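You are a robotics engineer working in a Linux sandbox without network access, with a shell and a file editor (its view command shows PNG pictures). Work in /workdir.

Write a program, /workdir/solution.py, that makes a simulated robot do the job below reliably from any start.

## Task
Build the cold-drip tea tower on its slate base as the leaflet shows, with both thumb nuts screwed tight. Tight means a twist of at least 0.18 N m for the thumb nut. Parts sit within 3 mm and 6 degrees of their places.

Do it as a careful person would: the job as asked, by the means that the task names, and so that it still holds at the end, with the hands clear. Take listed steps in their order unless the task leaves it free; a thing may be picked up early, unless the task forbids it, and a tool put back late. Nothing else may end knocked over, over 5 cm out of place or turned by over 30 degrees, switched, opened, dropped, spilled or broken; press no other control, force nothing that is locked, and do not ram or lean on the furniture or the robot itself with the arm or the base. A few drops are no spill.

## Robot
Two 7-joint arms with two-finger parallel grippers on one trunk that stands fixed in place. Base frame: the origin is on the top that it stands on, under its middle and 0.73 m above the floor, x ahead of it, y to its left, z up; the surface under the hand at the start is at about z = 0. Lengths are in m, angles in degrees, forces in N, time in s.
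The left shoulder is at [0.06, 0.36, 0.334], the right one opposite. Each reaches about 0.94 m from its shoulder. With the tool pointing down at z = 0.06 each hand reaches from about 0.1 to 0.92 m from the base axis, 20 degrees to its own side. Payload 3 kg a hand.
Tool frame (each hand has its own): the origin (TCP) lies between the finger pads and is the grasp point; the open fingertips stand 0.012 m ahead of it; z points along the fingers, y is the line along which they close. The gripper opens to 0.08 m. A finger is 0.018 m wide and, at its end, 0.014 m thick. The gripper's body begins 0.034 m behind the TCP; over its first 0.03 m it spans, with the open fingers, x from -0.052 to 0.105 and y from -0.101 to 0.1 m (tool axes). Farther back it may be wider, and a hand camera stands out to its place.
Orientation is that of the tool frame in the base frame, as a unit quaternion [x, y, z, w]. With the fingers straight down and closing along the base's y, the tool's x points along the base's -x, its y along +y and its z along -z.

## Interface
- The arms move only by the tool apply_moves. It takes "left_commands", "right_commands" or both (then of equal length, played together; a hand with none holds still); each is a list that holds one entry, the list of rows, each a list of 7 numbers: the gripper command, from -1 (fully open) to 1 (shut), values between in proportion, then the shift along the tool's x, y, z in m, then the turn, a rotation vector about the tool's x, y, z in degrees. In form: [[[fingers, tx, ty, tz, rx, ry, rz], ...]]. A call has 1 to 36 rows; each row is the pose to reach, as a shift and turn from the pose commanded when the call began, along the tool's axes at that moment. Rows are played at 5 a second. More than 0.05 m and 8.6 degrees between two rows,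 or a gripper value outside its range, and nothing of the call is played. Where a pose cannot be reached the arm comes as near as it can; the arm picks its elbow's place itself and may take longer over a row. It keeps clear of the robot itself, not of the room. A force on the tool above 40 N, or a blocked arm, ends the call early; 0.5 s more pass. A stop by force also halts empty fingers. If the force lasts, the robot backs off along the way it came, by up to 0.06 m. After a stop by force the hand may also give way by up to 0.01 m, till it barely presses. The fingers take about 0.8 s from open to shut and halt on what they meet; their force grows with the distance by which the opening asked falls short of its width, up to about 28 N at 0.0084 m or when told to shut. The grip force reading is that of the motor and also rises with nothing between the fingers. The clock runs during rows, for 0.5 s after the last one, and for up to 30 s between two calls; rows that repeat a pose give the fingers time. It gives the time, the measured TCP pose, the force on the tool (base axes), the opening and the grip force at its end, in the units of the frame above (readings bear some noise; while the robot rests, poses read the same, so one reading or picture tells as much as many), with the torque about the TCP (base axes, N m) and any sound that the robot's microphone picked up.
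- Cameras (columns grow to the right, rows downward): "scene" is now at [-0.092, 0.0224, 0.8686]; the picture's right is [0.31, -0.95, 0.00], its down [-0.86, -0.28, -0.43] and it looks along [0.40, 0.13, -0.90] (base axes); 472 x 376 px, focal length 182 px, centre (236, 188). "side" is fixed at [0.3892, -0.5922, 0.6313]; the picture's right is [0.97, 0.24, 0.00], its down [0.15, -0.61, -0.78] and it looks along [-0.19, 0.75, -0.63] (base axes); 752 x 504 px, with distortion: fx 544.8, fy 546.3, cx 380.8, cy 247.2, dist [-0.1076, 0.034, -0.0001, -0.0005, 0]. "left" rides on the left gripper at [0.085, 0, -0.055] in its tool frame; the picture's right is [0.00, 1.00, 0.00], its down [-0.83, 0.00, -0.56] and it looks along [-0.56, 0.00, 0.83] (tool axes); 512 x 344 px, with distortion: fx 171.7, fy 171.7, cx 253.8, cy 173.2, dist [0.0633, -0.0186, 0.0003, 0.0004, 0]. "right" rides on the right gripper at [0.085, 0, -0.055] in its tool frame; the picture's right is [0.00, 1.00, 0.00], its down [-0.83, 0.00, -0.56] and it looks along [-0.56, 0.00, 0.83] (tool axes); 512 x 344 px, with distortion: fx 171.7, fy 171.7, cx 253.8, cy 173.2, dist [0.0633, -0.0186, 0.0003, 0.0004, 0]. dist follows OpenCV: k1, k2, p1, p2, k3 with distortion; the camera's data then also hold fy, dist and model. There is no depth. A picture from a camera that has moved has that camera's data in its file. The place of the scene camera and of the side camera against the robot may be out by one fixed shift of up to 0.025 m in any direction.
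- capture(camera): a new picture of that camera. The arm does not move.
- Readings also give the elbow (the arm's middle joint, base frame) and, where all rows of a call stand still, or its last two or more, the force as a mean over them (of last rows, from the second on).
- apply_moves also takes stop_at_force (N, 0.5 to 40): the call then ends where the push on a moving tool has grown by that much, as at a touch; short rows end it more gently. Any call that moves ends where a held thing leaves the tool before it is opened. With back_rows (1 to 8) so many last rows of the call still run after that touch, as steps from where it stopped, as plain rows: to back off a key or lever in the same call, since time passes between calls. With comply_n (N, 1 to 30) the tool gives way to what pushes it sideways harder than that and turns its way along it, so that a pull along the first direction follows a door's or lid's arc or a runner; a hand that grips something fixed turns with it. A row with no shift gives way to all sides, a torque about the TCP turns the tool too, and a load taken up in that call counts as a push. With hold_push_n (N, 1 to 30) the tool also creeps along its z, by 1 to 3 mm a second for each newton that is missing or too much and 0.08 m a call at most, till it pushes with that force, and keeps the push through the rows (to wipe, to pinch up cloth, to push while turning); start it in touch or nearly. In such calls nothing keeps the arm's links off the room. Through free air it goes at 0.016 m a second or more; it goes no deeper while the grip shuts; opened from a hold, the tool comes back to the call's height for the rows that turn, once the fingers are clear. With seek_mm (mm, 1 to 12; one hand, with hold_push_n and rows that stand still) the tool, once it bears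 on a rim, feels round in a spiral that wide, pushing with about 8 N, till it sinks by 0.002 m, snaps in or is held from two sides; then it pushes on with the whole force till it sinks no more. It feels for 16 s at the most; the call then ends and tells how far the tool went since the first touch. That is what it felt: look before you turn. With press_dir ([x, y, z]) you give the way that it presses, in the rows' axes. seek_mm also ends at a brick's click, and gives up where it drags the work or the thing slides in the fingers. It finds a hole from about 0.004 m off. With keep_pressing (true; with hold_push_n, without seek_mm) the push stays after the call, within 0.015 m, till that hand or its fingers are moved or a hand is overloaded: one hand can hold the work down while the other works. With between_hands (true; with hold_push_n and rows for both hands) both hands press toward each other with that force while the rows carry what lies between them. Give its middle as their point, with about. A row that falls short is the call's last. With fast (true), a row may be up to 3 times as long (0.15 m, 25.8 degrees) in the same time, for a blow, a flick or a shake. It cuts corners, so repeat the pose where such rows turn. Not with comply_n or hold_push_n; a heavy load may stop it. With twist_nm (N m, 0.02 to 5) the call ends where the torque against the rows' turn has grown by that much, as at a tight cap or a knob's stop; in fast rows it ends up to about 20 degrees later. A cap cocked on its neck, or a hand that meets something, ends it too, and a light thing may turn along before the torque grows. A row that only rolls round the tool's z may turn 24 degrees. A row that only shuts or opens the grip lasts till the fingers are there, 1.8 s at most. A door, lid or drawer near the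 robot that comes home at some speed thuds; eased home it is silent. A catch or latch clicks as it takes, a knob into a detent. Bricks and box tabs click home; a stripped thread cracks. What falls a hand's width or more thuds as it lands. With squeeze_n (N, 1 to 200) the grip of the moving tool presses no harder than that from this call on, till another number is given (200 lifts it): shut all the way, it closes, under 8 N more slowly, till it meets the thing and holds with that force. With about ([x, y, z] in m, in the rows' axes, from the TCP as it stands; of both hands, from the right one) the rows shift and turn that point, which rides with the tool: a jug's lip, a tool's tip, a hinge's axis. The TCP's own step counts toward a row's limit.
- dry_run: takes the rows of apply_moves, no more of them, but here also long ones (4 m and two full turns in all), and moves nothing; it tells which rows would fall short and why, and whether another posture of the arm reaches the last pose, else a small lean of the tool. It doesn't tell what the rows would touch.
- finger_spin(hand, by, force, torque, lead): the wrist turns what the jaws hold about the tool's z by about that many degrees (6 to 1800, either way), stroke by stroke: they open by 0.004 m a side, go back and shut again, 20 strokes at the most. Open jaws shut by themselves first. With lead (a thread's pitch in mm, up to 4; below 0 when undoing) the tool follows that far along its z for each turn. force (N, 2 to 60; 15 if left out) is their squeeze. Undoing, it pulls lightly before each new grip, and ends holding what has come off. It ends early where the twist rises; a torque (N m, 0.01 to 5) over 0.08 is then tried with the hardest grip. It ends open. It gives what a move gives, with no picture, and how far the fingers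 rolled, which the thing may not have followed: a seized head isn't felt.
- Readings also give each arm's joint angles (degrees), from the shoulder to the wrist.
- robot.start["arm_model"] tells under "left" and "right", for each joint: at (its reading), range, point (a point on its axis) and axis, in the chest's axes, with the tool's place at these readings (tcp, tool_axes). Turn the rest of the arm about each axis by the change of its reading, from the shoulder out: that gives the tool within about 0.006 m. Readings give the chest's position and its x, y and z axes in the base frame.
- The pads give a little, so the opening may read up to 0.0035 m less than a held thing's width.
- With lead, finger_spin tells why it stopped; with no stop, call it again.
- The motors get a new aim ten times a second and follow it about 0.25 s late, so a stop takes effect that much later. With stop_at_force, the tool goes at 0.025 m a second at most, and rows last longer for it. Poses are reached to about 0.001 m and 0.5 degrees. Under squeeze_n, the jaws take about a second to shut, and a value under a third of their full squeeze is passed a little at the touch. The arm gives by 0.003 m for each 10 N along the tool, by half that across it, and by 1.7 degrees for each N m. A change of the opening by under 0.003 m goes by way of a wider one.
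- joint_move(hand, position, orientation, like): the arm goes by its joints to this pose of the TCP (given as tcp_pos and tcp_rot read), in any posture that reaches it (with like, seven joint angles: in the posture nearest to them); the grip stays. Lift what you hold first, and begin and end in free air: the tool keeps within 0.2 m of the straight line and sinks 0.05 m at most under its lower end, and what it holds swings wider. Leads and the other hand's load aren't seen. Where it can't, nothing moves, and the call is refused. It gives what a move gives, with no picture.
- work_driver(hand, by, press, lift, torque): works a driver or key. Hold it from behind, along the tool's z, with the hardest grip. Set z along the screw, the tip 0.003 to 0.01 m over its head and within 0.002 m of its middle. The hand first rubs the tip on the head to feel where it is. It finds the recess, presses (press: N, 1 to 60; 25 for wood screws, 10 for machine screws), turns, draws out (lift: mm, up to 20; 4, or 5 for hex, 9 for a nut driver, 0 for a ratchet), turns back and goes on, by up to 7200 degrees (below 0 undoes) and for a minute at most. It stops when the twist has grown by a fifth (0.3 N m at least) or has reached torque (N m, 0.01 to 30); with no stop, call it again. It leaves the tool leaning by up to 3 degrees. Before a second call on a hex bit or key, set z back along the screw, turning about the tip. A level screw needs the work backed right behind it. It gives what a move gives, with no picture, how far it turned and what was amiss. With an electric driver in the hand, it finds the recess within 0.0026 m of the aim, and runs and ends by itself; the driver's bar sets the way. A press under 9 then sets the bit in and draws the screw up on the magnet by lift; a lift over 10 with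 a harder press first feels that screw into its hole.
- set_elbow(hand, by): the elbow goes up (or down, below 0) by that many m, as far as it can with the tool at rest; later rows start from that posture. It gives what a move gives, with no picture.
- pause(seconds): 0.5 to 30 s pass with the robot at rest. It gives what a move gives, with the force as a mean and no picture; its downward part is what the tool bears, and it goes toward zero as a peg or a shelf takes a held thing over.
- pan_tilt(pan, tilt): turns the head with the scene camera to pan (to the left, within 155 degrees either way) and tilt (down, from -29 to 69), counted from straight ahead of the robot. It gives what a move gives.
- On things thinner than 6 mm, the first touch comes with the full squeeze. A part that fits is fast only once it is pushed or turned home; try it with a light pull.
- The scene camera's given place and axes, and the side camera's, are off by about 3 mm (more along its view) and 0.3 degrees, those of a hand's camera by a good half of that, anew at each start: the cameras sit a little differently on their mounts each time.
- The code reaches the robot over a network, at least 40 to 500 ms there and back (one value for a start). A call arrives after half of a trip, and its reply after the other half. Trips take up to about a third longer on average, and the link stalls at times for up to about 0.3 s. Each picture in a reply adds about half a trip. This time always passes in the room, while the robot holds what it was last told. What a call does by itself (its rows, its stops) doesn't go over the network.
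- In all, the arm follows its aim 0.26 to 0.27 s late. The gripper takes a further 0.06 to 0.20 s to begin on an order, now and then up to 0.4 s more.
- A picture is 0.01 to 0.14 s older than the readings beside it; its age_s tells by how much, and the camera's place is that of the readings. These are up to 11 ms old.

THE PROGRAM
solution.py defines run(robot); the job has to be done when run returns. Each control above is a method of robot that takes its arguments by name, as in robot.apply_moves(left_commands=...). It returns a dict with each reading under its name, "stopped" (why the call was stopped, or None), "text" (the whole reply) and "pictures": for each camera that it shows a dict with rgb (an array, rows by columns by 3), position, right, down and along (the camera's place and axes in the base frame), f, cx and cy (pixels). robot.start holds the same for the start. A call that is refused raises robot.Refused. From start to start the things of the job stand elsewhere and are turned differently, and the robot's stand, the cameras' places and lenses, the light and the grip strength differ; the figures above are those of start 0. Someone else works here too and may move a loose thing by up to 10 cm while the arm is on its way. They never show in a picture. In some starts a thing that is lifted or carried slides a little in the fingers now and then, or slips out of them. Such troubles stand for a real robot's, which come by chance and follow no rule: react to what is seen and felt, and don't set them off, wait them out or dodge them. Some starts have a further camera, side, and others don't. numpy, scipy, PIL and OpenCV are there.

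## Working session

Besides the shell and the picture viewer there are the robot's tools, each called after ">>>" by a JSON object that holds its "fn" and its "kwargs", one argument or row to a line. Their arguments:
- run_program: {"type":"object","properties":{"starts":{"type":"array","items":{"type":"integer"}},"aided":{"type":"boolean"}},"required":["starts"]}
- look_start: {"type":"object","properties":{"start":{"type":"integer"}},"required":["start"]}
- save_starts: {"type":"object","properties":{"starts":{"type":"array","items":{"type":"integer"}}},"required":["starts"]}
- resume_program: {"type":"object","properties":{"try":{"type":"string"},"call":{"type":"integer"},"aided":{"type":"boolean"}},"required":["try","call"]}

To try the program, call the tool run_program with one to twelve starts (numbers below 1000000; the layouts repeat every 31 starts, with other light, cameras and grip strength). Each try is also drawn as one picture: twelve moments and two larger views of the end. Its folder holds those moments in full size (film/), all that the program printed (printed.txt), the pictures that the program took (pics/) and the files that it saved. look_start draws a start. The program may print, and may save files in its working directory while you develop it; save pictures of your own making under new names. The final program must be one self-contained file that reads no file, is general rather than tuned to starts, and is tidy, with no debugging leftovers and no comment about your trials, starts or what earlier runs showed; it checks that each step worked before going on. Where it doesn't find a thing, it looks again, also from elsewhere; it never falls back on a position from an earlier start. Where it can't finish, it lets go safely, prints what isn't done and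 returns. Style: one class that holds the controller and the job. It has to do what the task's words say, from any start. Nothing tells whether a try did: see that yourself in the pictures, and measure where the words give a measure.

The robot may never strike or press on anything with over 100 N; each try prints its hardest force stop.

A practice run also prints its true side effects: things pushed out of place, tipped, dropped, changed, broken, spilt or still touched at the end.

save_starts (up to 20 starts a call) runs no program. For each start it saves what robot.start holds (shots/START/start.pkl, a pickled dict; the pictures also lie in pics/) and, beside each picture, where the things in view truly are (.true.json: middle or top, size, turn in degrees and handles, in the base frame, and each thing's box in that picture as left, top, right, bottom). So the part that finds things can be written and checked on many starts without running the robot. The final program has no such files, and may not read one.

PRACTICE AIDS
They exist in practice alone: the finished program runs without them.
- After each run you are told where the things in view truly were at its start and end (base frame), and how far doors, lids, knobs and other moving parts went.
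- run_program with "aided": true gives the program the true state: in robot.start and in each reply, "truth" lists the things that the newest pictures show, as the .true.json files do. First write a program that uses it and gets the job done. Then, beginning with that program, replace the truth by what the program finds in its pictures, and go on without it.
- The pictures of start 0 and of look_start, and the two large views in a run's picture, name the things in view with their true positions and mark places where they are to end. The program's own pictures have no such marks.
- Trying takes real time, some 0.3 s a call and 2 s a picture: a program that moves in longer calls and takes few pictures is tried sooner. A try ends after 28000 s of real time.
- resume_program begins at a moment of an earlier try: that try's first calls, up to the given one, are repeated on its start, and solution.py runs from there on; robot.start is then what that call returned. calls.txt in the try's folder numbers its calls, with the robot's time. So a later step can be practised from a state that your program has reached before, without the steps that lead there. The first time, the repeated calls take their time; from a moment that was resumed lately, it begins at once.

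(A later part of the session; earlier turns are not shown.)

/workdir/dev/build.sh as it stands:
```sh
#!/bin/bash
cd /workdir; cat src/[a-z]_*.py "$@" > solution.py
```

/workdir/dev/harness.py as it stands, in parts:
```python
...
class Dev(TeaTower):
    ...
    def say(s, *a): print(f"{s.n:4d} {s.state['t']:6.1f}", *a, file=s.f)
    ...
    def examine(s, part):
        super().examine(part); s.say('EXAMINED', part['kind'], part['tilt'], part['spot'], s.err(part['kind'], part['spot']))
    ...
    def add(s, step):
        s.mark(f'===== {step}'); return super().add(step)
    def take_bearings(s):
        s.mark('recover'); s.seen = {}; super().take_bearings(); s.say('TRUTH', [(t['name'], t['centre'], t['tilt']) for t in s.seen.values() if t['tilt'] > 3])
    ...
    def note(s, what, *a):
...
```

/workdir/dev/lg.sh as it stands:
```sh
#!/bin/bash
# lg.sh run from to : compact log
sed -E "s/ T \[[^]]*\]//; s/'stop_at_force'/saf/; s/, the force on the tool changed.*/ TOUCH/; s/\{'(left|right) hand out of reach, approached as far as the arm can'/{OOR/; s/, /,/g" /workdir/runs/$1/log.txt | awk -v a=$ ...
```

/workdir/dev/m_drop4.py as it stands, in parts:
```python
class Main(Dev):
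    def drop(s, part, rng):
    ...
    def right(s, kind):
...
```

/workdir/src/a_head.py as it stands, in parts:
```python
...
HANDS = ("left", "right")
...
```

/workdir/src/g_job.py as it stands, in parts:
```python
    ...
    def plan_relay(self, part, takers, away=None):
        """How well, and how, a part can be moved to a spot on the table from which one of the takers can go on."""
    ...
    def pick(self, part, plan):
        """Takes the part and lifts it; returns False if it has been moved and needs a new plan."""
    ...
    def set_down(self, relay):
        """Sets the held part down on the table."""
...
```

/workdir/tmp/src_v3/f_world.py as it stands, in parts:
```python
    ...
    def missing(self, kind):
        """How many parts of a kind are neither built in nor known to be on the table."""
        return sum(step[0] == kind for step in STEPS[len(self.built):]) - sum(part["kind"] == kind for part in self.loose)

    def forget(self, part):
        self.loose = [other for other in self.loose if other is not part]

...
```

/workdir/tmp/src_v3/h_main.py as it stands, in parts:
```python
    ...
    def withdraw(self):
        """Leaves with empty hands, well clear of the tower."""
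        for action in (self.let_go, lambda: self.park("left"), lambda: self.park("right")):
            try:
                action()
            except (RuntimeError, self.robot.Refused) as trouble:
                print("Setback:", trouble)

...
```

```bash
cd /workdir && cp tmp/final_3.py solution.py; W=200 dev/lg.sh 057_start1054 0 125 | grep -v -E "LIES|joint_move|LEG|BASEMET" | sed -n 10,100p
```

```text
  20 1130.7     r 18r  p [488.3,-199.2,327.0] [0.1,34.1] F [0.7,0.2,-0.1] w 0.0797 0.1 q [-43,11,63,111,2,96,22]  
  24 1137.7     r 13r  p [227.9,-122.4,327.0] [45.0,34.1] F [-0.7,0.1,0.7] w 0.0797 0.0 q [35,-23,16,141,8,96,1]  
  26 1139.0 STOCK missing True leaflet [ 0.6424  0.1792 -2.4065] base [0.3131 0.1506 3.4322] [('drip valve',[318.9,-3.0],0),('water globe',[473.7,120.4],0),('lid',[431.6,-155.3],0),('filter',[76.0,133
  26 1139.0 TRUTH [('filter',[0.076,0.133,0.014],101)]
  26 1139.0 MARK ===== ('filter',0,0.172,0.109)
  27 1143.2     r 16r  p [105.8,180.0,124.1] [98.2,0.1] F [-0.5,-0.8,-0.2] w 0.0797 0.0 q [66,19,18,129,-10,34,-6]  
  29 1145.3     r 1r {saf: 3} p [105.2,180.5,122.6] [98.2,0.1] F [-0.2,0.6,0.0] w 0.0797 0.1 q [83,18,3,129,-1,33,-12]  
  31 1146.4     r 1r  p [104.9,180.3,124.8] [98.2,0.1] F [-0.1,-1.1,0.5] w 0.0797 0.1 q [83,18,3,129,-1,33,-12]  
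  32 1154.7     r 36r  p [91.5,137.3,148.2] [-1.8,10.1] F [-0.4,0.5,0.4] w 0.0797 0.2 q [76,10,8,137,15,35,74]  
  33 1155.5     r 1r  p [91.5,137.3,148.3] [-1.8,10.1] F [-0.8,-0.2,-0.1] w 0.0797 0.0 q [76,10,8,137,15,35,74]  
  35 1156.4 EXAMINED filter 101 [  0.0764   0.131  109.0679] err [0.4,-2.0] z [-0.014,0.043] tilt 101
  35 1156.4 PLAN right lean -15 yaws 135.0 None relay [array([  0.54, -0.38,225.  ]),101,np.int64(-15),np.float64(180.0)] at [76.4,131.0] 101
  36 1169.5     r 36r  p [79.9,132.7,380.1] [173.2,-7.7] F [0.7,-0.8,0.4] w 0.032 0.1 q [91,-12,-6,125,7,66,-90]  
  37 1175.0     r 24r  p [75.3,131.3,119.7] [-116.1,-15.0] F [-0.1,0.1,-0.4] w 0.032 0.1 q [96,17,-9,129,11,49,-166]  
  39 1176.2 SEEN filter 0.012 0.4749 0.7462
  39 1176.2 FIND filter True moved [0.6,1.0] err [1.0,-1.0] z [-0.014,0.043] tilt 101
  40 1178.1     r 5r  p [76.5,131.9,50.9] [-117.9,-15.3] F [-0.3,-0.3,0.2] w 0.032 0.2 q [82,26,5,128,6,40,-161]  
  41 1180.8     r 10r {saf: 3} p [76.9,131.7,19.7] [-117.9,-15.3] F [0.7,-0.2,0.1] w 0.032 0.1 q [81,31,5,127,6,37,-161]  
  42 1181.7     r 1r  p [76.8,131.7,19.8] [-117.9,-15.3] F [-0.2,0.0,0.0] w 0.032 0.0 q [81,31,5,127,6,37,-161]  
  43 1182.9     r 1r {'squeeze_n': 200} p [76.8,131.7,19.8] [-117.9,-15.3] F [-0.4,-0.2,0.0] w 0.0048 39.0 q [81,31,5,127,6,37,-161]  
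  45 1185.2     r 7r  p [76.6,131.9,120.7] [-118.0,-15.1] F [-0.4,0.3,-0.9] w 0.0048 38.5 q [81,17,6,129,6,48,-160]  
  46 1195.4     r 36r  p [511.4,-188.5,340.3] [95.9,-14.7] F [0.1,0.1,-1.0] w 0.0048 39.2 q [41,-14,-24,133,10,57,-83]  
  47 1200.7     r 23r  p [539.1,-380.3,119.2] [45.0,-14.8] F [0.5,-0.5,-0.6] w 0.0048 39.3 q [28,12,-28,144,49,21,-89]  
  49 1206.5     r 16r {saf: 3} p [540.1,-379.9,39.6] [44.8,-15.0] F [-0.1,-0.6,-0.4] w 0.0048 39.2 q [-16,25,16,142,44,6,-90]  
  50 1209.6     r 13r {saf: 3} p [539.6,-380.4,19.6] [44.8,-15.0] F [-0.3,0.0,1.1] w 0.0048 39.2 q [-18,29,19,140,45,3,-92] stopped in row 12 (right hand): the force on the tool changed by as much as 
  51 1210.7     r 1r  p [539.6,-380.4,19.5] [44.8,-15.0] F [-0.1,-0.3,-0.2] w 0.0187 0.0 q [-18,29,19,140,45,3,-92]  
  52 1212.7     r 7r  p [539.6,-379.7,119.4] [44.8,-14.9] F [0.4,0.5,-0.2] w 0.0187 0.1 q [-11,10,10,146,34,17,-78]  
  52 1212.7 MARK ===== ('filter',0,0.172,0.109)
  53 1217.5     r 20r  p [551.6,-394.9,124.9] [-52.3,10.0] F [0.6,0.0,-0.7] w 0.08 0.0 q [9,14,-14,134,17,41,34]  
  55 1220.3     r 4r {saf: 3} p [551.5,-395.3,108.8] [-52.3,10.0] F [-0.5,-0.3,0.1] w 0.08 0.0 q [-7,16,1,134,11,38,37]  
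  57 1221.5     r 2r  p [551.4,-395.3,125.1] [-52.3,9.9] F [-0.6,0.1,0.5] w 0.08 0.2 q [-7,14,1,134,11,40,38]  
  58 1226.2     r 20r  p [552.6,-365.8,124.8] [47.3,9.9] F [-0.7,-0.5,0.3] w 0.08 0.0 q [-8,14,9,134,-14,40,-35]  
  60 1229.0     r 4r {saf: 3} p [552.6,-365.6,108.7] [47.7,10.1] F [-0.4,0.1,0.6] w 0.08 0.1 q [2,16,-2,134,-12,38,-37]  
  62 1230.3     r 2r  p [552.4,-365.9,125.0] [47.7,10.1] F [-0.2,-0.2,-0.3] w 0.08 0.1 q [2,14,-1,134,-11,40,-38]  
  62 1230.3 EXAMINED filter 101 [   0.5447   -0.3856 -140.4314] err [0.7,-0.6] z [-0.022,0.051] tilt 101
  62 1230.3 PLAN right lean -25 yaws 180.0 None relay [array([ 0.54,-0.38, 0.  ]),0,np.int64(70),np.float64(70.0)] at [544.7,-385.6] 101
  63 1233.2     r 9r  p [518.6,-407.0,116.4] [39.6,-25.0] F [0.9,-0.1,0.5] w 0.0327 0.1 q [-24,9,21,148,69,14,-110]  
  65 1234.2 SEEN filter 0.012 0.381 0.3622
  65 1234.2 FIND filter True moved [3.6,3.5] err [4.3,2.8] z [-0.022,0.051] tilt 101
  66 1236.0     r 5r  p [523.0,-405.1,46.4] [42.3,-25.2] F [-0.5,-1.0,0.7] w 0.0327 0.1 q [-21,23,18,140,86,12,-131]  
  67 1238.7     r 10r {saf: 3} p [522.5,-405.8,16.0] [42.3,-25.2] F [0.4,0.0,0.3] w 0.0327 0.1 q [-21,29,18,136,93,10,-140]  
  68 1239.5     r 1r  p [522.5,-405.9,16.3] [42.3,-25.2] F [0.0,0.8,-0.5] w 0.0327 0.1 q [-21,29,18,136,93,10,-140]  
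  69 1240.8     r 1r {'squeeze_n': 200} p [522.5,-405.9,16.2] [42.3,-25.2] F [0.3,-1.0,0.5] w 0.0126 38.8 q [-21,29,18,136,93,10,-140]  
  71 1243.0     r 7r  p [522.3,-405.6,116.2] [42.6,-24.9] F [-0.2,0.2,-0.1] w 0.0126 38.9 q [-19,9,15,147,67,17,-111]  
  72 1248.7     r 25r  p [541.2,-375.2,173.2] [70.2,69.9] F [0.5,0.4,-0.5] w 0.0126 38.9 q [5,30,14,113,-53,98,-26]  
  74 1254.0     r 16r {saf: 3} p [541.9,-374.5,93.1] [70.1,70.1] F [-0.6,-0.2,0.7] w 0.0126 38.9 q [20,39,-3,111,-47,89,-25]  
  75 1257.4     r 13r {saf: 3} p [542.4,-374.2,70.2] [70.0,70.1] F [0.3,-0.5,0.5] w 0.0126 38.7 q [20,42,-3,109,-47,87,-24] stopped in row 13 (right hand): the force on the tool changed by as much as 
  76 1258.4     r 1r  p [542.3,-374.3,70.1] [70.0,70.1] F [0.6,1.0,-0.7] w 0.0268 0.0 q [20,42,-3,109,-47,87,-24]  
  77 1260.5     r 7r  p [541.5,-374.4,170.3] [70.0,70.0] F [-0.4,-0.4,0.7] w 0.0268 0.1 q [20,29,-3,114,-47,93,-29]  
  77 1260.5 MARK ===== ('filter',0,0.172,0.109)
  78 1268.8     r 36r  p [551.6,-396.4,132.2] [-52.5,9.9] F [-1.3,-0.1,-0.1] w 0.0793 0.1 q [3,13,-9,134,14,41,36]  
  79 1270.0     r 3r  p [550.7,-395.6,124.1] [-52.5,9.8] F [-0.8,0.0,-0.7] w 0.0793 0.0 q [3,14,-8,134,15,40,35]  
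  81 1272.6     r 4r {saf: 3} p [551.7,-394.6,109.2] [-52.5,9.8] F [0.6,-0.5,-0.4] w 0.0793 0.2 q [-6,16,1,134,12,37,37]  
  83 1273.8     r 2r  p [551.3,-395.1,125.6] [-52.5,9.8] F [-0.3,-0.1,0.2] w 0.0793 0.1 q [-6,14,1,134,11,39,38]  
  84 1278.5     r 20r  p [552.5,-366.6,124.9] [47.5,10.1] F [-0.2,-0.7,0.0] w 0.0793 0.0 q [-8,14,8,134,-15,40,-35]  
  86 1281.1     r 4r {saf: 3} p [552.8,-366.2,108.8] [47.5,10.1] F [0.5,0.7,-0.1] w 0.0793 0.0 q [2,16,-1,134,-12,38,-37]  
  88 1282.4     r 2r  p [552.6,-365.8,124.9] [47.5,10.1] F [-0.6,-0.3,-0.3] w 0.0793 0.1 q [2,14,-1,134,-11,40,-38]  
  88 1282.4 EXAMINED filter 0 [ 0.5415 -0.3756  0.1429] err [-0.5,-0.6] z [0.0,0.078] tilt 0
  88 1282.4 PLAN right lean 0 yaws 0.0 60.0 relay None at [541.5,-375.6] 0
  89 1285.5     r 11r  p [541.4,-375.6,177.9] [0.3,-0.0] F [0.4,0.4,-0.4] w 0.032 0.0 q [1,3,-3,140,0,36,-3]  
  91 1286.5 SEEN filter 0.012 0.9647 0.8696
  91 1286.5 FIND filter True moved [-0.1,-0.1] err [-0.5,-0.7] z [0.0,0.078] tilt 0
  92 1288.4     r 5r  p [541.8,-375.9,107.5] [0.3,0.1] F [0.0,-0.6,0.4] w 0.032 0.1 q [1,13,-3,141,2,26,-4]  
  93 1288.4 SEEN filter 0.012 0.9645 0.8696
  93 1288.4 FIND filter True moved [0.0,0.2] err [-0.5,-0.5] z [0.0,0.078] tilt 0
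  94 1289.5     r 1r  p [541.7,-375.9,107.8] [0.3,-0.0] F [0.8,0.1,0.1] w 0.032 0.1 q [1,13,-3,141,2,26,-4]  
  95 1292.1     r 10r {saf: 3} p [541.7,-375.5,78.3] [0.3,0.1] F [-0.1,-0.4,0.0] w 0.032 0.1 q [-2,18,0,140,0,22,-2]  
  96 1293.0     r 1r  p [541.6,-375.5,78.4] [0.3,-0.0] F [0.8,-0.1,0.2] w 0.032 0.1 q [-2,18,0,140,0,22,-2]  
  97 1294.0     r 1r {'squeeze_n': 200} p [541.6,-375.5,78.4] [0.3,-0.0] F [-0.6,-0.4,-0.2] w 0.0124 38.6 q [-2,18,0,140,0,22,-2]  
  99 1296.3     r 7r  p [541.1,-376.1,178.2] [0.3,0.1] F [0.9,-1.2,-0.5] w 0.0124 39.0 q [-2,3,0,140,0,36,-2]  
 100 1304.3     r 36r  p [326.7,141.0,300.4] [61.8,0.1] F [0.3,-0.4,0.3] w 0.0124 38.7 q [31,6,32,117,-4,58,3]  
 101 1306.2     r 6r  p [312.6,150.9,269.7] [63.5,-0.0] F [0.1,0.3,-0.8] w 0.0124 39.4 q [32,9,32,119,-6,54,4]  
 103 1307.9 BASE [0.3101,0.1512,3.2093] err [0.1,-0.8] 0.2 z [0.0,0.139] tilt 0
 103 1307.9 HOLD filter met 0.75 change [-0.4,0.3,-0.1] [0.1,0.2,-0.0] err [-0.4,-0.8,-0.6] tilt 0
 103 1307.9 SLID 0.0006
 104 1309.1     r 1r  p [310.2,151.1,270.7] [63.3,-0.1] F [0.1,-0.1,-0.6] w 0.0124 39.3 q [63,7,1,119,0,54,0]  
 105 1310.0     r 1r  p [310.2,151.2,258.6] [63.3,0.0] F [-0.3,0.0,-0.8] w 0.0124 39.2 q [63,8,1,120,0,52,0]  
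 106 1310.0 BASE [0.31,0.151,3.197] err [-0.0,-1.0] 0.2 z [0.0,0.139] tilt 0
 106 1310.0 HOLD filter met 0.75 change [-0.8,0.2,-0.2] [0.1,0.5,-0.0] err [0.1,-0.9,0.2] tilt 0
 106 1310.0 SLID 0.0013
 107 1311.2     r 1r  p [310.1,151.3,257.5] [63.3,0.0] F [-0.5,-1.0,-0.4] w 0.0124 38.8 q [63,8,1,120,0,52,0]  
 108 1313.4     r 8r {saf: 2} p [310.2,151.3,242.8] [63.3,-0.1] F [-1.1,0.0,-0.1] w 0.0124 38.9 q [63,9,1,120,0,50,1]  
 109 1316.7     r 13r {saf: 10} p [310.4,151.4,193.3] [63.3,0.0] F [0.3,-0.4,-0.6] w 0.0124 38.5 q [62,14,2,122,0,44,1]  
 110 1318.4     r 6r {saf: 4} p [309.7,151.7,187.3] [63.3,-0.1] F [0.3,0.1,0.2] w 0.0124 38.9 q [62,14,2,122,0,43,1] stopped in row 6 (right hand): the force on the tool changed by as much as was aske
 110 1318.4 LOWERED -0.0001 [0. 0. 0.]
 111 1319.6     r 1r  p [309.7,151.6,187.2] [63.3,-0.1] F [0.9,-1.3,0.1] w 0.0265 0.1 q [62,15,2,122,0,43,1]  
 112 1321.1     r 4r  p [309.4,150.9,247.0] [63.3,-0.1] F [0.1,0.1,0.5] w 0.0265 0.0 q [62,9,2,120,0,51,1]  
 112 1321.1 MARK ===== ('drip valve',0,0.172,0.164)
 112 1321.1 PLAN right lean 0 yaws 50.0 60.0 relay None at [318.9,-3.0] 0
 113 1324.3     r 12r  p [318.6,-3.7,132.5] [50.2,-0.0] F [0.4,0.3,0.2] w 0.0739 0.0 q [55,4,-1,149,0,27,4]  
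 115 1325.3 SEEN drip valve 0.012 0.7256 0.8696
```

View /workdir/runs/057_start1054/film.png

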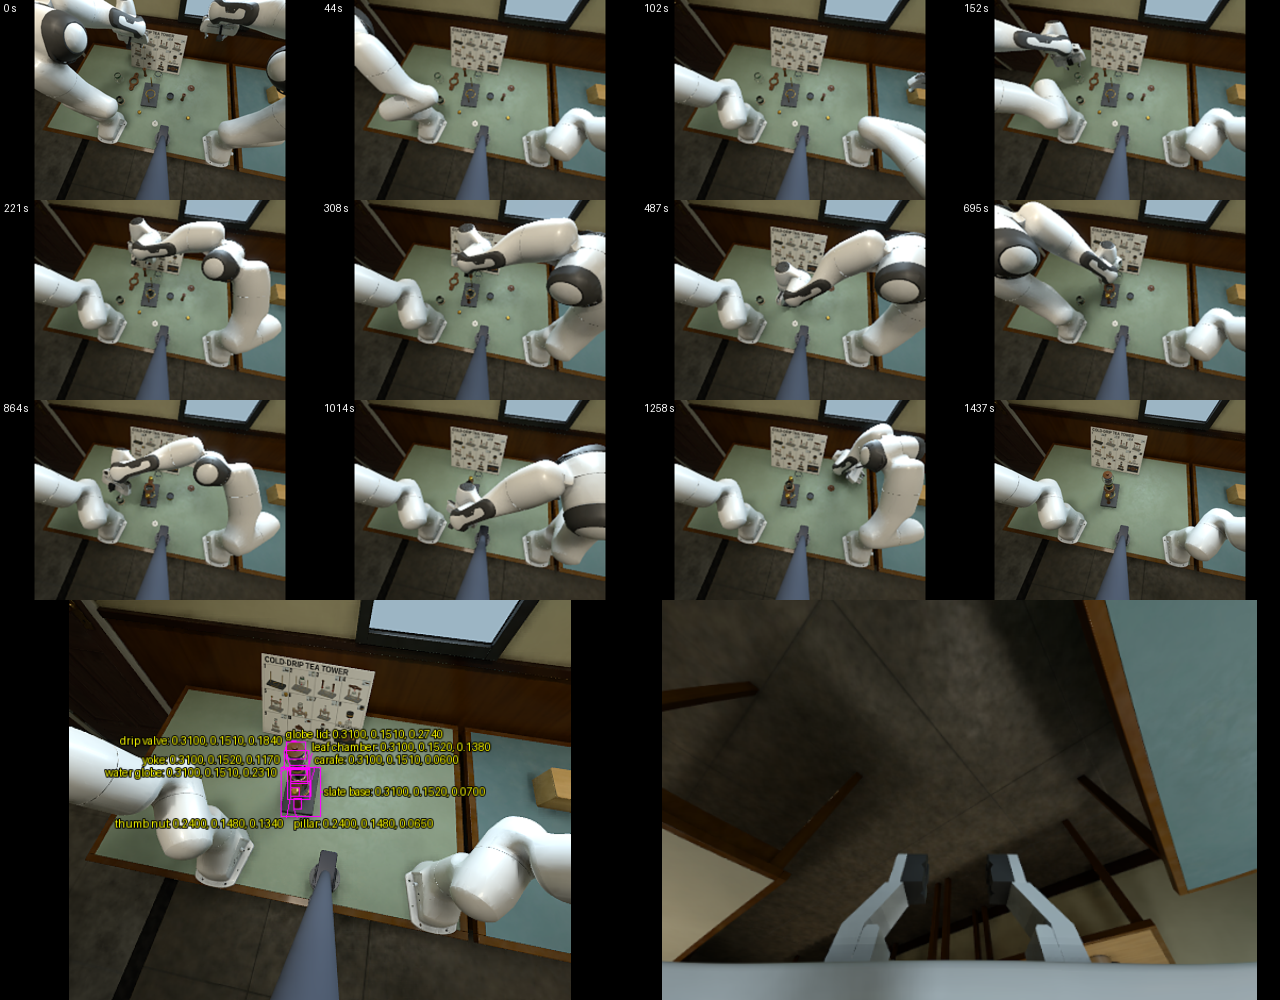

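```bash
cd /workdir && export OMP_NUM_THREADS=1; (timeout 500 python3 tmp/fall5.py 11 60 filter pillar "thumb nut" > tmp/f5a.txt 2>&1 &) ; (timeout 500 python3 tmp/fall5.py 13 70 carafe "leaf chamber" "drip valve" "water globe" lid > tmp/f5b.txt 2>&1 &); cat dev/m_drop4.py dev/m_right2.py dev/m_room.py
```

```text
class Main(Dev):
    def drop(s, part, rng):
        kind = part['kind']
        for _ in range(2):
            best = None
            for h in HANDS:
                S = s.surroundings(h, part)
                for lean in (-25, -15, 0):
                    hold = s.holds(kind, lean)[0]
                    m, y = s.stance(h, hold, lean, part['spot'], (0, LIFT), S)
                    if best is None or m > best[0] + .25: best = (m, dict(hand=h, lean=lean, hold=hold, pick_yaw=y, put_yaw=0, relay=None))
            if best[0] < .3: raise RuntimeError('no room')
            plan = best[1]; h = plan['hand']
            if s.pick(part, plan): break
        S = s.surroundings(h, part)
        spots = np.stack(np.meshgrid(np.arange(.2, .47, .02), np.arange(-.27, .45, .02), 0.0), -1).reshape(-1, 3)
        space = s.distance(spots + .01 * UP, S); lean = 88.0; z = float(rng.choice([.07, .09])); go = None
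        for i in np.argsort(-space)[:60]:
            m, y = s.stance(h, (np.zeros(3), ALL_ROUND, .06), lean, spots[i], (z, .22), S)
            if m > .5: go = spots[i], y; break
        if go is None: raise RuntimeError('no spot')
        s.travel(h, go[0] + .22 * UP, go[1], lean); s.slide(h, go[0] + z * UP); s.release(h); s.grip(h, .08); s.say('DROP', kind, lean - plan['lean'], z, s.state.get('heard')); s.rise(h, .25 - z)
        s.view_from(h, go[0] + (-.03, 0, .35), s.bearing(h, go[0]), 20, go[0]); t = s.true(kind, go[0])
        if t is None: return True
        s.say('LANDED', t['name'], t['centre'], t['tilt']); part['spot'] = np.array(t['centre']) * (1, 1, 0)
        return t['tilt'] > 3
    def right(s, kind):
        for _ in range(7):
            try:
                if s.missing(kind): s.take_bearings()
                if s.missing(kind): return
                part = [p for p in s.loose if p['kind'] == kind][-1]
                if part['unsure']: s.examine(part)
                if not part['tilt']: return
                plan = s.plan_relay(part, HANDS)[1]
                if plan is None: part, plan = s.make_room(part)
                s.note('plan', None, part, plan)
                if s.pick(part, plan): s.set_down(plan['relay'])
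            except RuntimeError as e:
                s.say('SETBACK', e); s.take_bearings()
    def main(s):
        s.take_bearings()
        rng = np.random.default_rng(int(abs(s.base[0]) * 1e4))
        for kind in ('thumb nut', 'thumb nut'):
            for rep in range(4):
                part = [p for p in s.loose if p['kind'] == kind]
                if not part: break
                try: fell = s.drop(part[0], rng)
                except RuntimeError as e:
                    s.say('SKIP', kind, e); s.take_bearings(); continue
                if fell:
                    s.forget(part[0]); s.upset.add(kind); s.right(kind); break
class Main(Dev):
    def main(s):
        s.loose=[]; s.upset=set(M_UPSET); s.take_bearings()
        for kind in M_UPSET:
            for _ in range(7):
                try:
                    s.mark(kind)
                    if s.missing(kind): s.take_bearings()
                    part=[p for p in s.loose if p['kind']==kind][0]
                    if part['unsure']: s.examine(part)
                    if not part['tilt']: break
                    plan=s.plan_relay(part,HANDS)[1]
                    if plan is None: part,plan=s.make_room(part)
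                    s.note('plan',None,part,plan)
                    if s.pick(part,plan): s.set_down(plan['relay'])
                except RuntimeError as e:
                    s.say('SETBACK',e); s.take_bearings()
        s.withdraw()
M_UPSET=['drip valve','leaf chamber','lid']
class Main(Dev):
    def main(s):
        for hand in HANDS: s.rise(hand, max(0.36 - s.pose(hand)[0][2], 0))
        for hand in HANDS: s.park(hand)
        ims = []
        for pan in (125, -125):
            s.robot.pan_tilt(pan=pan, tilt=35); ims.append(s.robot.capture(camera='scene')['pictures']['scene']['rgb'])
        cv2.imwrite('room.png', cv2.resize(np.hstack(ims)[..., ::-1], None, fx=1.5, fy=1.5))
```

```bash
cd /workdir && python3 - <<'E'
s=open('dev/m_drop4.py').read()
s=s[:s.index('    def main(s):')]+'''    want = None
    def turnings(s, kind, tilt, goal):
        w = super().turnings(kind, tilt, goal)
        if s.want and goal == tilt and tilt:
            lean, yaw, width = s.want
            w = [x for x in w if x[0][1] == lean and abs(x[0][0][2] - width) < .001
                 and (abs(x[0][0][1][0] - yaw) < 1 if kind != 'pillar' else abs((x[0][0][1][0] - yaw + 90) % 180 - 90) < 1 and x[0][0][0][0] * lean < 0)]
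        return w
    def goals(s, kind, tilt):
        return (tilt,) if s.want else super().goals(kind, tilt)
    def main(s):
        s.take_bearings()
        rng = np.random.default_rng(int(abs(s.base[0]) * 1e4))
        W = {'pillar': [(-25, 0, .026), (25, 180, .026), (25, 225, .026), (-25, -45, .026)], 'thumb nut': [(-25, 45, .026), (25, 155, .026)],
             'filter': [(15, 180, .0125), (15, 225, .0125), (-15, -45, .0125), (15, 180, .0046), (15, 135, .0046), (25, 25, .0046)]}
        for kind, wants in W.items():
            fell = False
            for rep in range(3):
                part = [p for p in s.loose if p['kind'] == kind]
                if not part: break
                try: fell = s.drop(part[0], rng)
                except RuntimeError as e:
                    s.say('SKIP', kind, e); s.take_bearings(); continue
                if fell: break
            if not fell: continue
            s.forget(part[0]); s.upset.add(kind)
            for s.want in wants:
                try:
                    if s.missing(kind): s.take_bearings()
                    if s.missing(kind): break
                    part = [p for p in s.loose if p['kind'] == kind][-1]
                    if part['unsure']: s.examine(part)
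                    if not part['tilt'] % 180: break
                    plan = s.plan_relay(part, HANDS)[1]
                    s.say('WANT', kind, s.want, plan is not None)
                    if plan is None: continue
                    s.note('plan', None, part, plan)
                    if s.pick(part, plan): s.set_down(plan['relay']); s.say('MOVED OK')
                except RuntimeError as e:
                    s.say('SETBACK', e); s.take_bearings()
            s.want = None; s.right(kind)
        s.withdraw()
'''
open('dev/m_slim.py','w').write(s)
E
dev/build.sh dev/harness.py dev/m_slim.py; sleep 200; cat tmp/f5a.txt tmp/f5b.txt
```

```text
31 5 thumb nut 90 [ 0.4   0.23 79.41] FAIL  take -0.60 3s
36 0 thumb nut 180 [  0.19   0.11 129.23] OK r15>180 r45>90 l-25>0 r15 take 0.32 5s
13 14 water globe 90 [  0.4    0.   157.28] FAIL  take 0.03 2s
25 15 leaf chamber 76 [  0.2    0.43 187.28] FAIL  take -0.52 3s
47 22 carafe 90 [  0.27   0.42 225.42] FAIL  take -1.99 2s
54 20 carafe 90 [  0.14   0.17 127.5 ] OK roomr-15>0 r0>90 r45>0 r0 take 0.02 9s
['carafe', 'leaf chamber', 'drip valve', 'water globe', 'lid'] 67 of 70
```

>>> {"fn": "run_program", "kwargs": {
  "starts": [1,8,14],
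  "aided": true
}}

```text
start 1: the program ran to its end; ended at 1433 s after 590 calls; force stops 0; side effects: none; picture: runs/058_start1/film.png
truly, at the start (base frame, m): slate base middle [0.296, 0.108, 0.07], turned 90.0 degrees; carafe middle [0.121, 0.073, 0.04], turned 7.0 degrees; pillar middle [0.328, -0.049, 0.045], turned 52.0 degrees; pillar middle [0.239, -0.243, 0.045], turned 56.0 degrees; yoke middle [0.229, 0.446, 0.007], turned -100.0 degrees; leaf chamber middle [0.413, 0.025, 0.034], turned -135.0 degrees; filter middle [0.095, 0.207, 0.039], turned 161.0 degrees; drip valve middle [0.235, -0.16, 0.02], turned -64.0 degrees; water globe middle [0.35, -0.156, 0.037], turned -148.0 degrees; globe lid middle [0.498, -0.177, 0.014], turned 94.0 degrees; thumb nut middle [0.194, 0.12, 0.011], turned 116.0 degrees; thumb nut middle [0.122, -0.18, 0.011], turned 64.0 degrees; leaflet middle [0.587, 0.11, 0.133], turned -91.0 degrees
truly, at the end (base frame, m): slate base middle [0.296, 0.108, 0.07], turned 90.0 degrees; carafe middle [0.121, 0.073, 0.04], turned 7.0 degrees; pillar middle [0.464, -0.398, 0.045], turned -5.0 degrees; pillar middle [0.239, -0.243, 0.045], turned 56.0 degrees; yoke middle [0.229, 0.446, 0.007], turned -100.0 degrees; leaf chamber middle [0.413, 0.025, 0.034], turned -135.0 degrees; filter middle [0.164, -0.06, 0.039], turned 168.0 degrees; drip valve middle [0.235, -0.16, 0.02], turned -64.0 degrees; water globe middle [0.35, -0.156, 0.037], turned -148.0 degrees; globe lid middle [0.498, -0.177, 0.014], turned 94.0 degrees; thumb nut middle [0.42, 0.523, 0.011], turned 106.0 degrees; thumb nut middle [0.122, -0.18, 0.011], turned 64.0 degrees
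built 0 cpu 69

start 8: the program ran to its end; ended at 952 s after 365 calls; force stops 0; side effects: none; picture: runs/058_start8/film.png
truly, at the start (base frame, m): slate base middle [0.293, 0.034, 0.07], turned -178.0 degrees; carafe middle [0.327, 0.173, 0.04], turned 154.0 degrees; pillar middle [0.47, 0.094, 0.045], turned -178.0 degrees; pillar middle [0.125, 0.018, 0.045], turned 172.0 degrees; yoke middle [0.453, 0.308, 0.007], turned -96.0 degrees; leaf chamber middle [0.124, 0.151, 0.034], turned -109.0 degrees; filter middle [0.213, 0.237, 0.039], turned 165.0 degrees; drip valve middle [0.311, -0.154, 0.02], turned -176.0 degrees; water globe middle [0.486, -0.2, 0.037], turned -96.0 degrees; globe lid middle [0.304, -0.312, 0.014], turned 11.0 degrees; thumb nut middle [0.216, 0.317, 0.011], turned -77.0 degrees; thumb nut middle [0.447, 0.048, 0.011], turned 73.0 degrees; leaflet middle [0.645, 0.081, 0.133], turned -89.0 degrees
truly, at the end (base frame, m): slate base middle [0.293, 0.034, 0.07], turned -178.0 degrees; carafe middle [0.327, 0.173, 0.04], turned 154.0 degrees; pillar middle [0.421, 0.488, 0.045], turned 146.0 degrees; pillar middle [0.125, 0.018, 0.045], turned 172.0 degrees; yoke middle [0.453, 0.308, 0.007], turned -96.0 degrees; leaf chamber middle [0.124, 0.151, 0.034], turned -109.0 degrees; filter middle [0.579, -0.324, 0.039], turned 137.0 degrees; drip valve middle [0.311, -0.154, 0.02], turned -176.0 degrees; water globe middle [0.486, -0.2, 0.037], turned -96.0 degrees; globe lid middle [0.304, -0.312, 0.014], turned 11.0 degrees; thumb nut middle [0.483, -0.395, 0.011], turned -95.0 degrees; thumb nut middle [0.447, 0.048, 0.011], turned 73.0 degrees
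built 0 cpu 46

start 14: the program ran to its end; ended at 1445 s after 609 calls; force stops 0; side effects: none; picture: runs/058_start14/film.png
truly, at the start (base frame, m): slate base middle [0.25, 0.099, 0.07], turned 160.0 degrees; carafe middle [0.179, 0.469, 0.04], turned -25.0 degrees; pillar middle [0.283, 0.245, 0.045], turned -87.0 degrees; pillar middle [0.137, -0.099, 0.045], turned -52.0 degrees; yoke middle [0.449, 0.264, 0.007], turned -82.0 degrees; leaf chamber middle [0.337, 0.317, 0.034], turned 64.0 degrees; filter middle [0.257, -0.184, 0.039], turned -111.0 degrees; drip valve middle [0.586, -0.163, 0.02], turned -33.0 degrees; water globe middle [0.414, -0.068, 0.037], turned -103.0 degrees; globe lid middle [0.432, -0.166, 0.014], turned -28.0 degrees; thumb nut middle [0.339, 0.227, 0.011], turned 44.0 degrees; thumb nut middle [0.359, -0.272, 0.011], turned -18.0 degrees; leaflet middle [0.643, 0.107, 0.133], turned -91.0 degrees
truly, at the end (base frame, m): slate base middle [0.25, 0.099, 0.07], turned 160.0 degrees; carafe middle [0.179, 0.469, 0.04], turned -25.0 degrees; pillar middle [0.383, 0.561, 0.045], turned -23.0 degrees; pillar middle [0.137, -0.099, 0.045], turned -52.0 degrees; yoke middle [0.449, 0.264, 0.007], turned -82.0 degrees; leaf chamber middle [0.337, 0.317, 0.034], turned 64.0 degrees; filter middle [0.582, 0.564, 0.039], turned -111.0 degrees; drip valve middle [0.586, -0.163, 0.02], turned -33.0 degrees; water globe middle [0.414, -0.068, 0.037], turned -103.0 degrees; globe lid middle [0.43, -0.165, 0.014], turned -28.0 degrees; thumb nut middle [0.426, 0.459, 0.011], turned 63.0 degrees; thumb nut middle [0.359, -0.272, 0.011], turned -18.0 degrees
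built 0 cpu 50
```

```bash
cd /workdir && cp tmp/final_3.py solution.py; for n in 1 8 14; do echo == $n; W=130 dev/lg.sh 058_start$n | grep -E "WANT|MOVED OK|SETBACK|SKIP|LANDED|EXC"; done; cat tmp/f5a.txt
```

```text
== 1
  75  194.5 LANDED pillar [0.346,0.269,0.014] 90
 112  271.4 WANT pillar (-25,0,0.026) True
 128  313.5 MOVED OK
 138  332.1 WANT pillar (25,180,0.026) True
 153  361.4 MOVED OK
 163  375.1 WANT pillar (25,225,0.026) True
 171  385.8 SETBACK the pillar did not lie right between the fingers
 213  488.7 WANT pillar (-25,-45,0.026) True
 220  500.6 SETBACK the pillar did not lie right between the fingers
 308  697.5 LANDED thumb nut [0.364,-0.256,0.014] 90
 354  831.1 WANT thumb nut (-25,45,0.026) False
 354  831.1 WANT thumb nut (25,155,0.026) True
 378  889.4 MOVED OK
 438 1030.4 LANDED filter [0.388,-0.27,0.014] 101
 480 1140.8 WANT filter (15,180,0.0125) False
 480 1140.8 WANT filter (15,225,0.0125) False
 480 1140.8 WANT filter (-15,-45,0.0125) False
 480 1140.8 WANT filter (15,180,0.0046) False
 480 1140.8 WANT filter (15,135,0.0046) True
 495 1169.8 MOVED OK
 506 1198.7 WANT filter (25,25,0.0046) True
 524 1255.0 MOVED OK
== 8
  73  188.8 LANDED pillar [0.251,0.378,0.014] 90
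 107  270.9 WANT pillar (-25,0,0.026) False
 107  270.9 WANT pillar (25,180,0.026) False
 107  270.9 WANT pillar (25,225,0.026) False
 107  270.9 WANT pillar (-25,-45,0.026) False
 167  431.9 LANDED thumb nut [0.397,-0.215,0.014] 90
 208  537.0 WANT thumb nut (-25,45,0.026) False
 208  537.0 WANT thumb nut (25,155,0.026) False
 280  699.2 LANDED filter [0.27,0.415,0.014] 101
 327  843.4 WANT filter (15,180,0.0125) False
 327  843.4 WANT filter (15,225,0.0125) False
 327  843.4 WANT filter (-15,-45,0.0125) False
 327  843.4 WANT filter (15,180,0.0046) False
 327  843.4 WANT filter (15,135,0.0046) False
 327  843.4 WANT filter (25,25,0.0046) False
== 14
  80  218.8 LANDED pillar [0.37,-0.231,0.014] 90
 120  319.9 WANT pillar (-25,0,0.026) True
 142  394.2 MOVED OK
 152  407.9 WANT pillar (25,180,0.026) True
 167  440.4 MOVED OK
 177  455.1 WANT pillar (25,225,0.026) True
 184  465.5 SETBACK the pillar did not lie right between the fingers
 225  568.1 WANT pillar (-25,-45,0.026) True
 232  581.6 SETBACK the pillar did not lie right between the fingers
 327  809.4 LANDED thumb nut [0.385,0.425,0.014] 90
 368  915.6 WANT thumb nut (-25,45,0.026) False
 368  915.6 WANT thumb nut (25,155,0.026) False
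 414 1012.1 LANDED filter [0.233,-0.159,0.014] 101
 457 1136.6 WANT filter (15,180,0.0125) True
 473 1180.7 MOVED OK
 483 1195.5 WANT filter (15,225,0.0125) True
 496 1215.9 WANT filter (-15,-45,0.0125) False
 496 1215.9 WANT filter (15,180,0.0046) True
 511 1242.6 MOVED OK
 521 1257.4 WANT filter (15,135,0.0046) True
 536 1288.4 MOVED OK
 546 1304.8 WANT filter (25,25,0.0046) True
 562 1341.5 MOVED OK
31 5 thumb nut 90 [ 0.4   0.23 79.41] FAIL  take -0.60 3s
36 0 thumb nut 180 [  0.19   0.11 129.23] OK r15>180 r45>90 l-25>0 r15 take 0.32 5s
['filter', 'pillar', 'thumb nut'] 59 of 60
```

```bash
cd /workdir && W=170 dev/lg.sh 058_start1 163 174 | grep -v -E "LIES|joint_move|LEG"; W=170 dev/lg.sh 058_start1 213 222 | grep -v -E "LIES|joint_move|LEG"; W=170 dev/lg.sh 058_start14 180 186 | grep -v -E "LIES|joint_move|LEG";  W=170 dev/lg.sh 058_start14 225 234 | grep -v -E "LIES|joint_move|LEG"; W=170 dev/lg.sh 058_start14 483 496 | grep -v -E "LIES|joint_move|LEG"; for n in 1 14; do W=170 dev/lg.sh 058_start$n | grep -E "EXAMINED pillar"; done
```

```text
 163  375.1     r 1r  p [449.5,-389.1,125.3] [44.0,9.9] F [0.3,0.1,0.8] w 0.0798 0.1 q [-13,1,10,153,-13,34,-36]  
 163  375.1 EXAMINED pillar 90 [ 0.4385 -0.4002  0.0996] err [-1.5,0.8] z [-0.001,0.029] tilt 90
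 163  375.1 WANT pillar (25,225,0.026) True
 163  375.1 PLAN right lean 25 yaws 45.0 None relay [array([  0.44, -0.4 ,135.  ]),90,np.int64(25),np.float64(180.0)] at [438.5,-400.2] 90
 164  377.3     r 6r  p [395.1,-400.8,115.8] [45.1,24.9] F [0.7,0.6,-0.4] w 0.0538 0.1 q [-12,0,11,155,-25,46,-25]  
 166  378.5 SEEN pillar 0.012 0.9451 0.8137
 166  378.5 FIND pillar True moved [0.2,-0.1] err [-1.3,0.7] z [-0.001,0.029] tilt 90
 167  380.3     r 5r  p [395.8,-401.9,44.1] [45.2,24.9] F [0.2,0.2,0.3] w 0.0538 0.1 q [-11,14,8,152,-36,36,-15]  
 168  381.1     r 1r  p [396.0,-399.1,47.6] [45.1,24.9] F [-0.6,0.8,0.7] w 0.0538 0.1 q [-11,13,8,153,-35,37,-15]  
 169  383.8     r 10r {saf: 3} p [395.6,-400.0,18.5] [45.2,24.8] F [0.1,-0.3,0.2] w 0.0538 0.1 q [-10,19,6,151,-40,34,-11]  
 170  384.6     r 1r  p [395.6,-399.9,18.7] [45.1,24.9] F [-0.2,0.2,0.0] w 0.0538 0.1 q [-10,19,6,151,-40,34,-11]  
 171  385.8     r 1r {'squeeze_n': 200} p [395.6,-400.0,18.6] [45.1,25.3] F [0.7,0.2,0.4] w 0.0 17.1 q [-10,19,6,151,-39,34,-12]  
 171  385.8 SETBACK the pillar did not lie right between the fingers
 171  385.8 MARK recover
 172  386.8     r 1r  p [395.6,-400.0,18.6] [45.1,25.3] F [0.6,0.1,-0.9] w 0.0138 0.1 q [-10,19,6,150,-39,34,-12]  
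 173  389.1     r 8r  p [396.5,-397.1,139.1] [45.1,25.3] F [-0.5,-0.1,-0.2] w 0.0138 0.0 q [-10,-4,11,155,-22,50,-27]  
 174  397.2     r 36r  p [-47.0,-927.7,320.9] [-89.0,5.9] F [-0.7,0.3,-0.4] w 0.0138 0.1 q [-61,12,-42,108,7,70,-17]  
 213  488.7     r 1r  p [461.2,-402.0,124.7] [42.2,10.1] F [-0.2,-0.1,-0.1] w 0.0799 0.0 q [1,2,-5,151,-12,35,-36]  
 213  488.7 EXAMINED pillar 90 [  0.4456  -0.4061 147.131 ] err [-0.4,0.9] z [-0.006,0.032] tilt 90
 213  488.7 WANT pillar (-25,-45,0.026) True
 213  488.7 PLAN right lean -25 yaws -45.0 None relay [array([ 0.44,-0.4 , 0.  ]),90,np.int64(-25),np.float64(180.0)] at [445.6,-406.1] 90
 214  492.8     r 15r  p [409.2,-383.0,117.1] [101.9,-25.0] F [0.0,0.0,1.1] w 0.054 0.0 q [2,-1,-12,157,37,40,-144]  
 216  493.9 SEEN pillar 0.012 0.8741 0.8581
 216  493.9 FIND pillar True moved [0.7,-0.2] err [0.2,0.6] z [-0.006,0.032] tilt 90
 217  495.7     r 5r  p [411.4,-382.8,46.7] [101.9,-25.0] F [0.2,-0.5,-0.6] w 0.054 0.2 q [2,14,-9,153,51,34,-158]  
 218  498.4     r 10r {saf: 3} p [410.0,-383.0,15.9] [101.9,-25.1] F [-0.1,0.6,-0.4] w 0.054 0.1 q [0,20,-7,151,57,31,-163]  
 219  499.2     r 1r  p [410.1,-383.0,16.1] [101.9,-24.9] F [-0.7,-0.1,-0.2] w 0.054 0.1 q [0,20,-7,151,57,31,-163]  
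 220  500.6     r 1r {'squeeze_n': 200} p [410.2,-382.9,16.1] [101.9,-24.9] F [0.1,0.6,0.1] w 0.0 18.1 q [0,20,-7,151,57,31,-163]  
 220  500.6 SETBACK the pillar did not lie right between the fingers
 220  500.6 MARK recover
 221  501.7     r 1r  p [410.1,-382.9,16.0] [101.9,-24.9] F [-0.8,0.1,0.5] w 0.0142 0.1 q [0,20,-7,151,57,31,-163]  
 222  503.9     r 8r  p [411.0,-382.0,136.7] [101.9,-24.9] F [0.2,-0.4,0.0] w 0.0142 0.0 q [1,-5,-12,157,33,43,-140]  
 180  458.5 SEEN pillar 0.012 0.9337 0.8137
 180  458.5 FIND pillar True moved [-0.1,0.7] err [-0.3,-0.1] z [-0.005,0.032] tilt 90
 181  460.5     l 5r  p [469.5,527.6,47.0] [90.0,25.2] F [-0.5,-1.1,0.0] w 0.0536 0.0 q [-32,22,5,137,34,38,32]  
 182  463.1     l 10r {saf: 3} p [469.2,526.5,16.6] [89.9,25.1] F [0.1,0.9,0.3] w 0.0536 0.0 q [-32,27,6,136,36,35,30]  
 183  464.0     l 1r  p [469.4,526.3,16.9] [90.0,25.0] F [0.5,0.4,0.5] w 0.0536 0.1 q [-32,27,6,136,36,35,30]  
 184  465.5     l 1r {'squeeze_n': 200} p [469.5,526.3,16.3] [90.0,25.0] F [-0.5,0.0,-0.6] w 0.0 19.4 q [-32,27,6,136,36,35,30]  
 184  465.5 SETBACK the pillar did not lie right between the fingers
 184  465.5 MARK recover
 185  466.6     l 1r  p [469.5,526.3,16.3] [90.0,25.0] F [0.1,0.4,-0.1] w 0.0138 0.1 q [-32,27,6,136,36,35,30]  
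 186  468.8     l 8r  p [469.0,526.3,136.5] [90.0,24.8] F [-0.6,-0.2,0.4] w 0.0138 0.0 q [-31,8,3,139,29,48,39]  
 225  568.1     l 2r  p [69.5,635.5,125.1] [138.1,22.2] F [-0.4,0.6,0.3] w 0.0798 0.1 q [-89,-12,-6,167,21,43,26]  
 225  568.1 EXAMINED pillar 90 [ 0.0705  0.6468 85.156 ] err [0.5,-1.2] z [-0.005,0.032] tilt 90
 225  568.1 WANT pillar (-25,-45,0.026) True
 225  568.1 PLAN left lean -25 yaws -45.0 None relay [array([  0.5 ,  0.56,135.  ]),90,np.int64(-25),np.float64(180.0)] at [70.5,646.8] 90
 226  573.3     l 21r  p [74.6,689.0,114.6] [40.1,-25.1] F [-0.6,-0.1,0.3] w 0.0538 0.1 q [-58,-8,-26,167,85,14,-126]  
 228  574.7 SEEN pillar 0.012 0.6158 0.7324
 228  574.7 FIND pillar True moved [0.1,-0.9] err [0.6,-2.1] z [-0.005,0.032] tilt 90
 229  576.6     l 5r  p [74.8,690.2,45.4] [40.1,-25.1] F [-0.9,0.2,-0.4] w 0.0538 0.0 q [-77,11,-8,158,112,20,-155]  
 230  579.3     l 10r {saf: 3} p [74.4,688.4,16.0] [40.1,-25.1] F [-0.5,0.3,0.0] w 0.0538 0.1 q [-76,18,-9,156,119,23,-162]  
 231  580.2     l 1r  p [74.4,688.3,16.1] [40.1,-25.1] F [-0.4,0.0,0.0] w 0.0538 0.1 q [-76,18,-9,156,119,23,-162]  
 232  581.6     l 1r {'squeeze_n': 200} p [74.4,688.3,16.1] [40.1,-25.1] F [1.0,-0.2,-1.1] w 0.0 19.1 q [-76,18,-9,156,119,23,-162]  
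 232  581.6 SETBACK the pillar did not lie right between the fingers
 232  581.6 MARK recover
 233  582.7     l 1r  p [74.3,688.3,16.3] [40.1,-25.0] F [0.8,0.6,0.7] w 0.0142 0.0 q [-76,18,-9,156,119,23,-162]  
 234  584.9     l 8r  p [74.0,688.7,136.9] [40.1,-25.0] F [0.9,0.7,0.5] w 0.0142 0.0 q [-76,-14,-8,170,73,16,-114]  
 483 1195.5     l 2r  p [586.0,577.7,124.6] [70.8,10.0] F [0.8,-0.2,-0.1] w 0.0801 0.0 q [-24,24,0,118,10,46,39]  
 483 1195.5 EXAMINED filter 101 [   0.5806    0.5589 -179.1512] err [1.6,-1.1] z [-0.022,0.05] tilt 101
 483 1195.5 WANT filter (15,225,0.0125) True
 483 1195.5 PLAN left lean 15 yaws 225.0 None relay [array([  0.58,  0.56,180.  ]),101,np.int64(15),np.float64(180.0)] at [580.6,558.9] 101
 484 1198.3     l 8r  p [546.5,558.0,116.1] [45.9,15.0] F [-1.2,0.4,-0.1] w 0.0401 0.0 q [-26,22,3,122,6,51,18]  
 486 1199.3 SEEN filter 0.012 0.514 0.3982
 486 1199.3 FIND filter True moved [-0.6,0.8] err [1.0,-0.3] z [-0.022,0.05] tilt 101
 487 1203.5     l 16r  p [596.3,550.7,124.9] [-28.8,10.0] F [-0.2,-1.2,0.3] w 0.08 0.1 q [-24,24,7,117,-14,47,-37]  
 489 1206.0     l 4r {saf: 3} p [596.3,550.5,107.6] [-28.8,10.0] F [-0.5,-0.4,0.2] w 0.08 0.0 q [-19,26,0,117,-11,44,-39]  
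 491 1207.4     l 2r  p [596.4,550.4,123.9] [-28.8,10.0] F [-0.2,-0.4,-0.4] w 0.08 0.0 q [-19,24,1,117,-10,46,-39]  
 492 1211.9     l 19r  p [586.5,577.9,124.5] [70.9,9.9] F [0.2,0.1,-0.4] w 0.08 0.0 q [-14,24,-10,117,16,46,36]  
 494 1214.6     l 4r {saf: 3} p [586.1,577.6,108.5] [70.9,9.9] F [0.2,0.3,-0.3] w 0.08 0.0 q [-24,26,0,118,10,44,39]  
 496 1215.9     l 2r  p [586.0,577.6,124.4] [70.9,9.9] F [-0.4,-0.2,0.0] w 0.08 0.1 q [-24,24,0,118,10,46,39]  
 496 1215.9 EXAMINED filter 101 [   0.5808    0.5588 -179.1587] err [1.8,-1.2] z [-0.022,0.05] tilt 101
 496 1215.9 WANT filter (-15,-45,0.0125) False
 496 1215.9 WANT filter (15,180,0.0046) True
 496 1215.9 PLAN left lean 15 yaws 180.0 None relay [array([  0.58,  0.56,180.  ]),101,np.int64(15),np.float64(180.0)] at [580.8,558.8] 101
 112  271.4 EXAMINED pillar 90 [ 0.3452  0.2692 80.6197] err [-0.8,0.2] z [-0.002,0.029] tilt 90
 138  332.1 EXAMINED pillar 90 [  0.44    -0.4011 134.9913] err [0.0,-0.1] z [-0.002,0.029] tilt 90
 163  375.1 EXAMINED pillar 90 [ 0.4385 -0.4002  0.0996] err [-1.5,0.8] z [-0.001,0.029] tilt 90
 213  488.7 EXAMINED pillar 90 [  0.4456  -0.4061 147.131 ] err [-0.4,0.9] z [-0.006,0.032] tilt 90
 262  604.0 EXAMINED pillar 90 [  0.4587  -0.4578 146.2424] err [-0.3,0.2] z [-0.005,0.032] tilt 90
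 287  652.5 EXAMINED pillar 0 [ 0.4638 -0.3979  0.0384] err [-0.2,0.1] z [0.0,0.09] tilt 180
 120  319.9 EXAMINED pillar 90 [  0.3697  -0.2311 130.734 ] err [-0.3,-0.1] z [-0.005,0.032] tilt 90
 152  407.9 EXAMINED pillar 90 [  0.5032   0.5598 135.3445] err [1.2,-1.2] z [-0.005,0.033] tilt 90
 177  455.1 EXAMINED pillar 90 [ 0.4998  0.5563 44.7963] err [-0.2,-0.7] z [-0.005,0.032] tilt 90
 225  568.1 EXAMINED pillar 90 [ 0.0705  0.6468 85.156 ] err [0.5,-1.2] z [-0.005,0.032] tilt 90
 274  688.2 EXAMINED pillar 90 [ 0.0116  0.6398 86.4379] err [0.6,-1.2] z [-0.005,0.032] tilt 90
 304  754.1 EXAMINED pillar 0 [0.3837 0.5603 0.1394] err [0.7,-0.7] z [0.0,0.09] tilt 180
```

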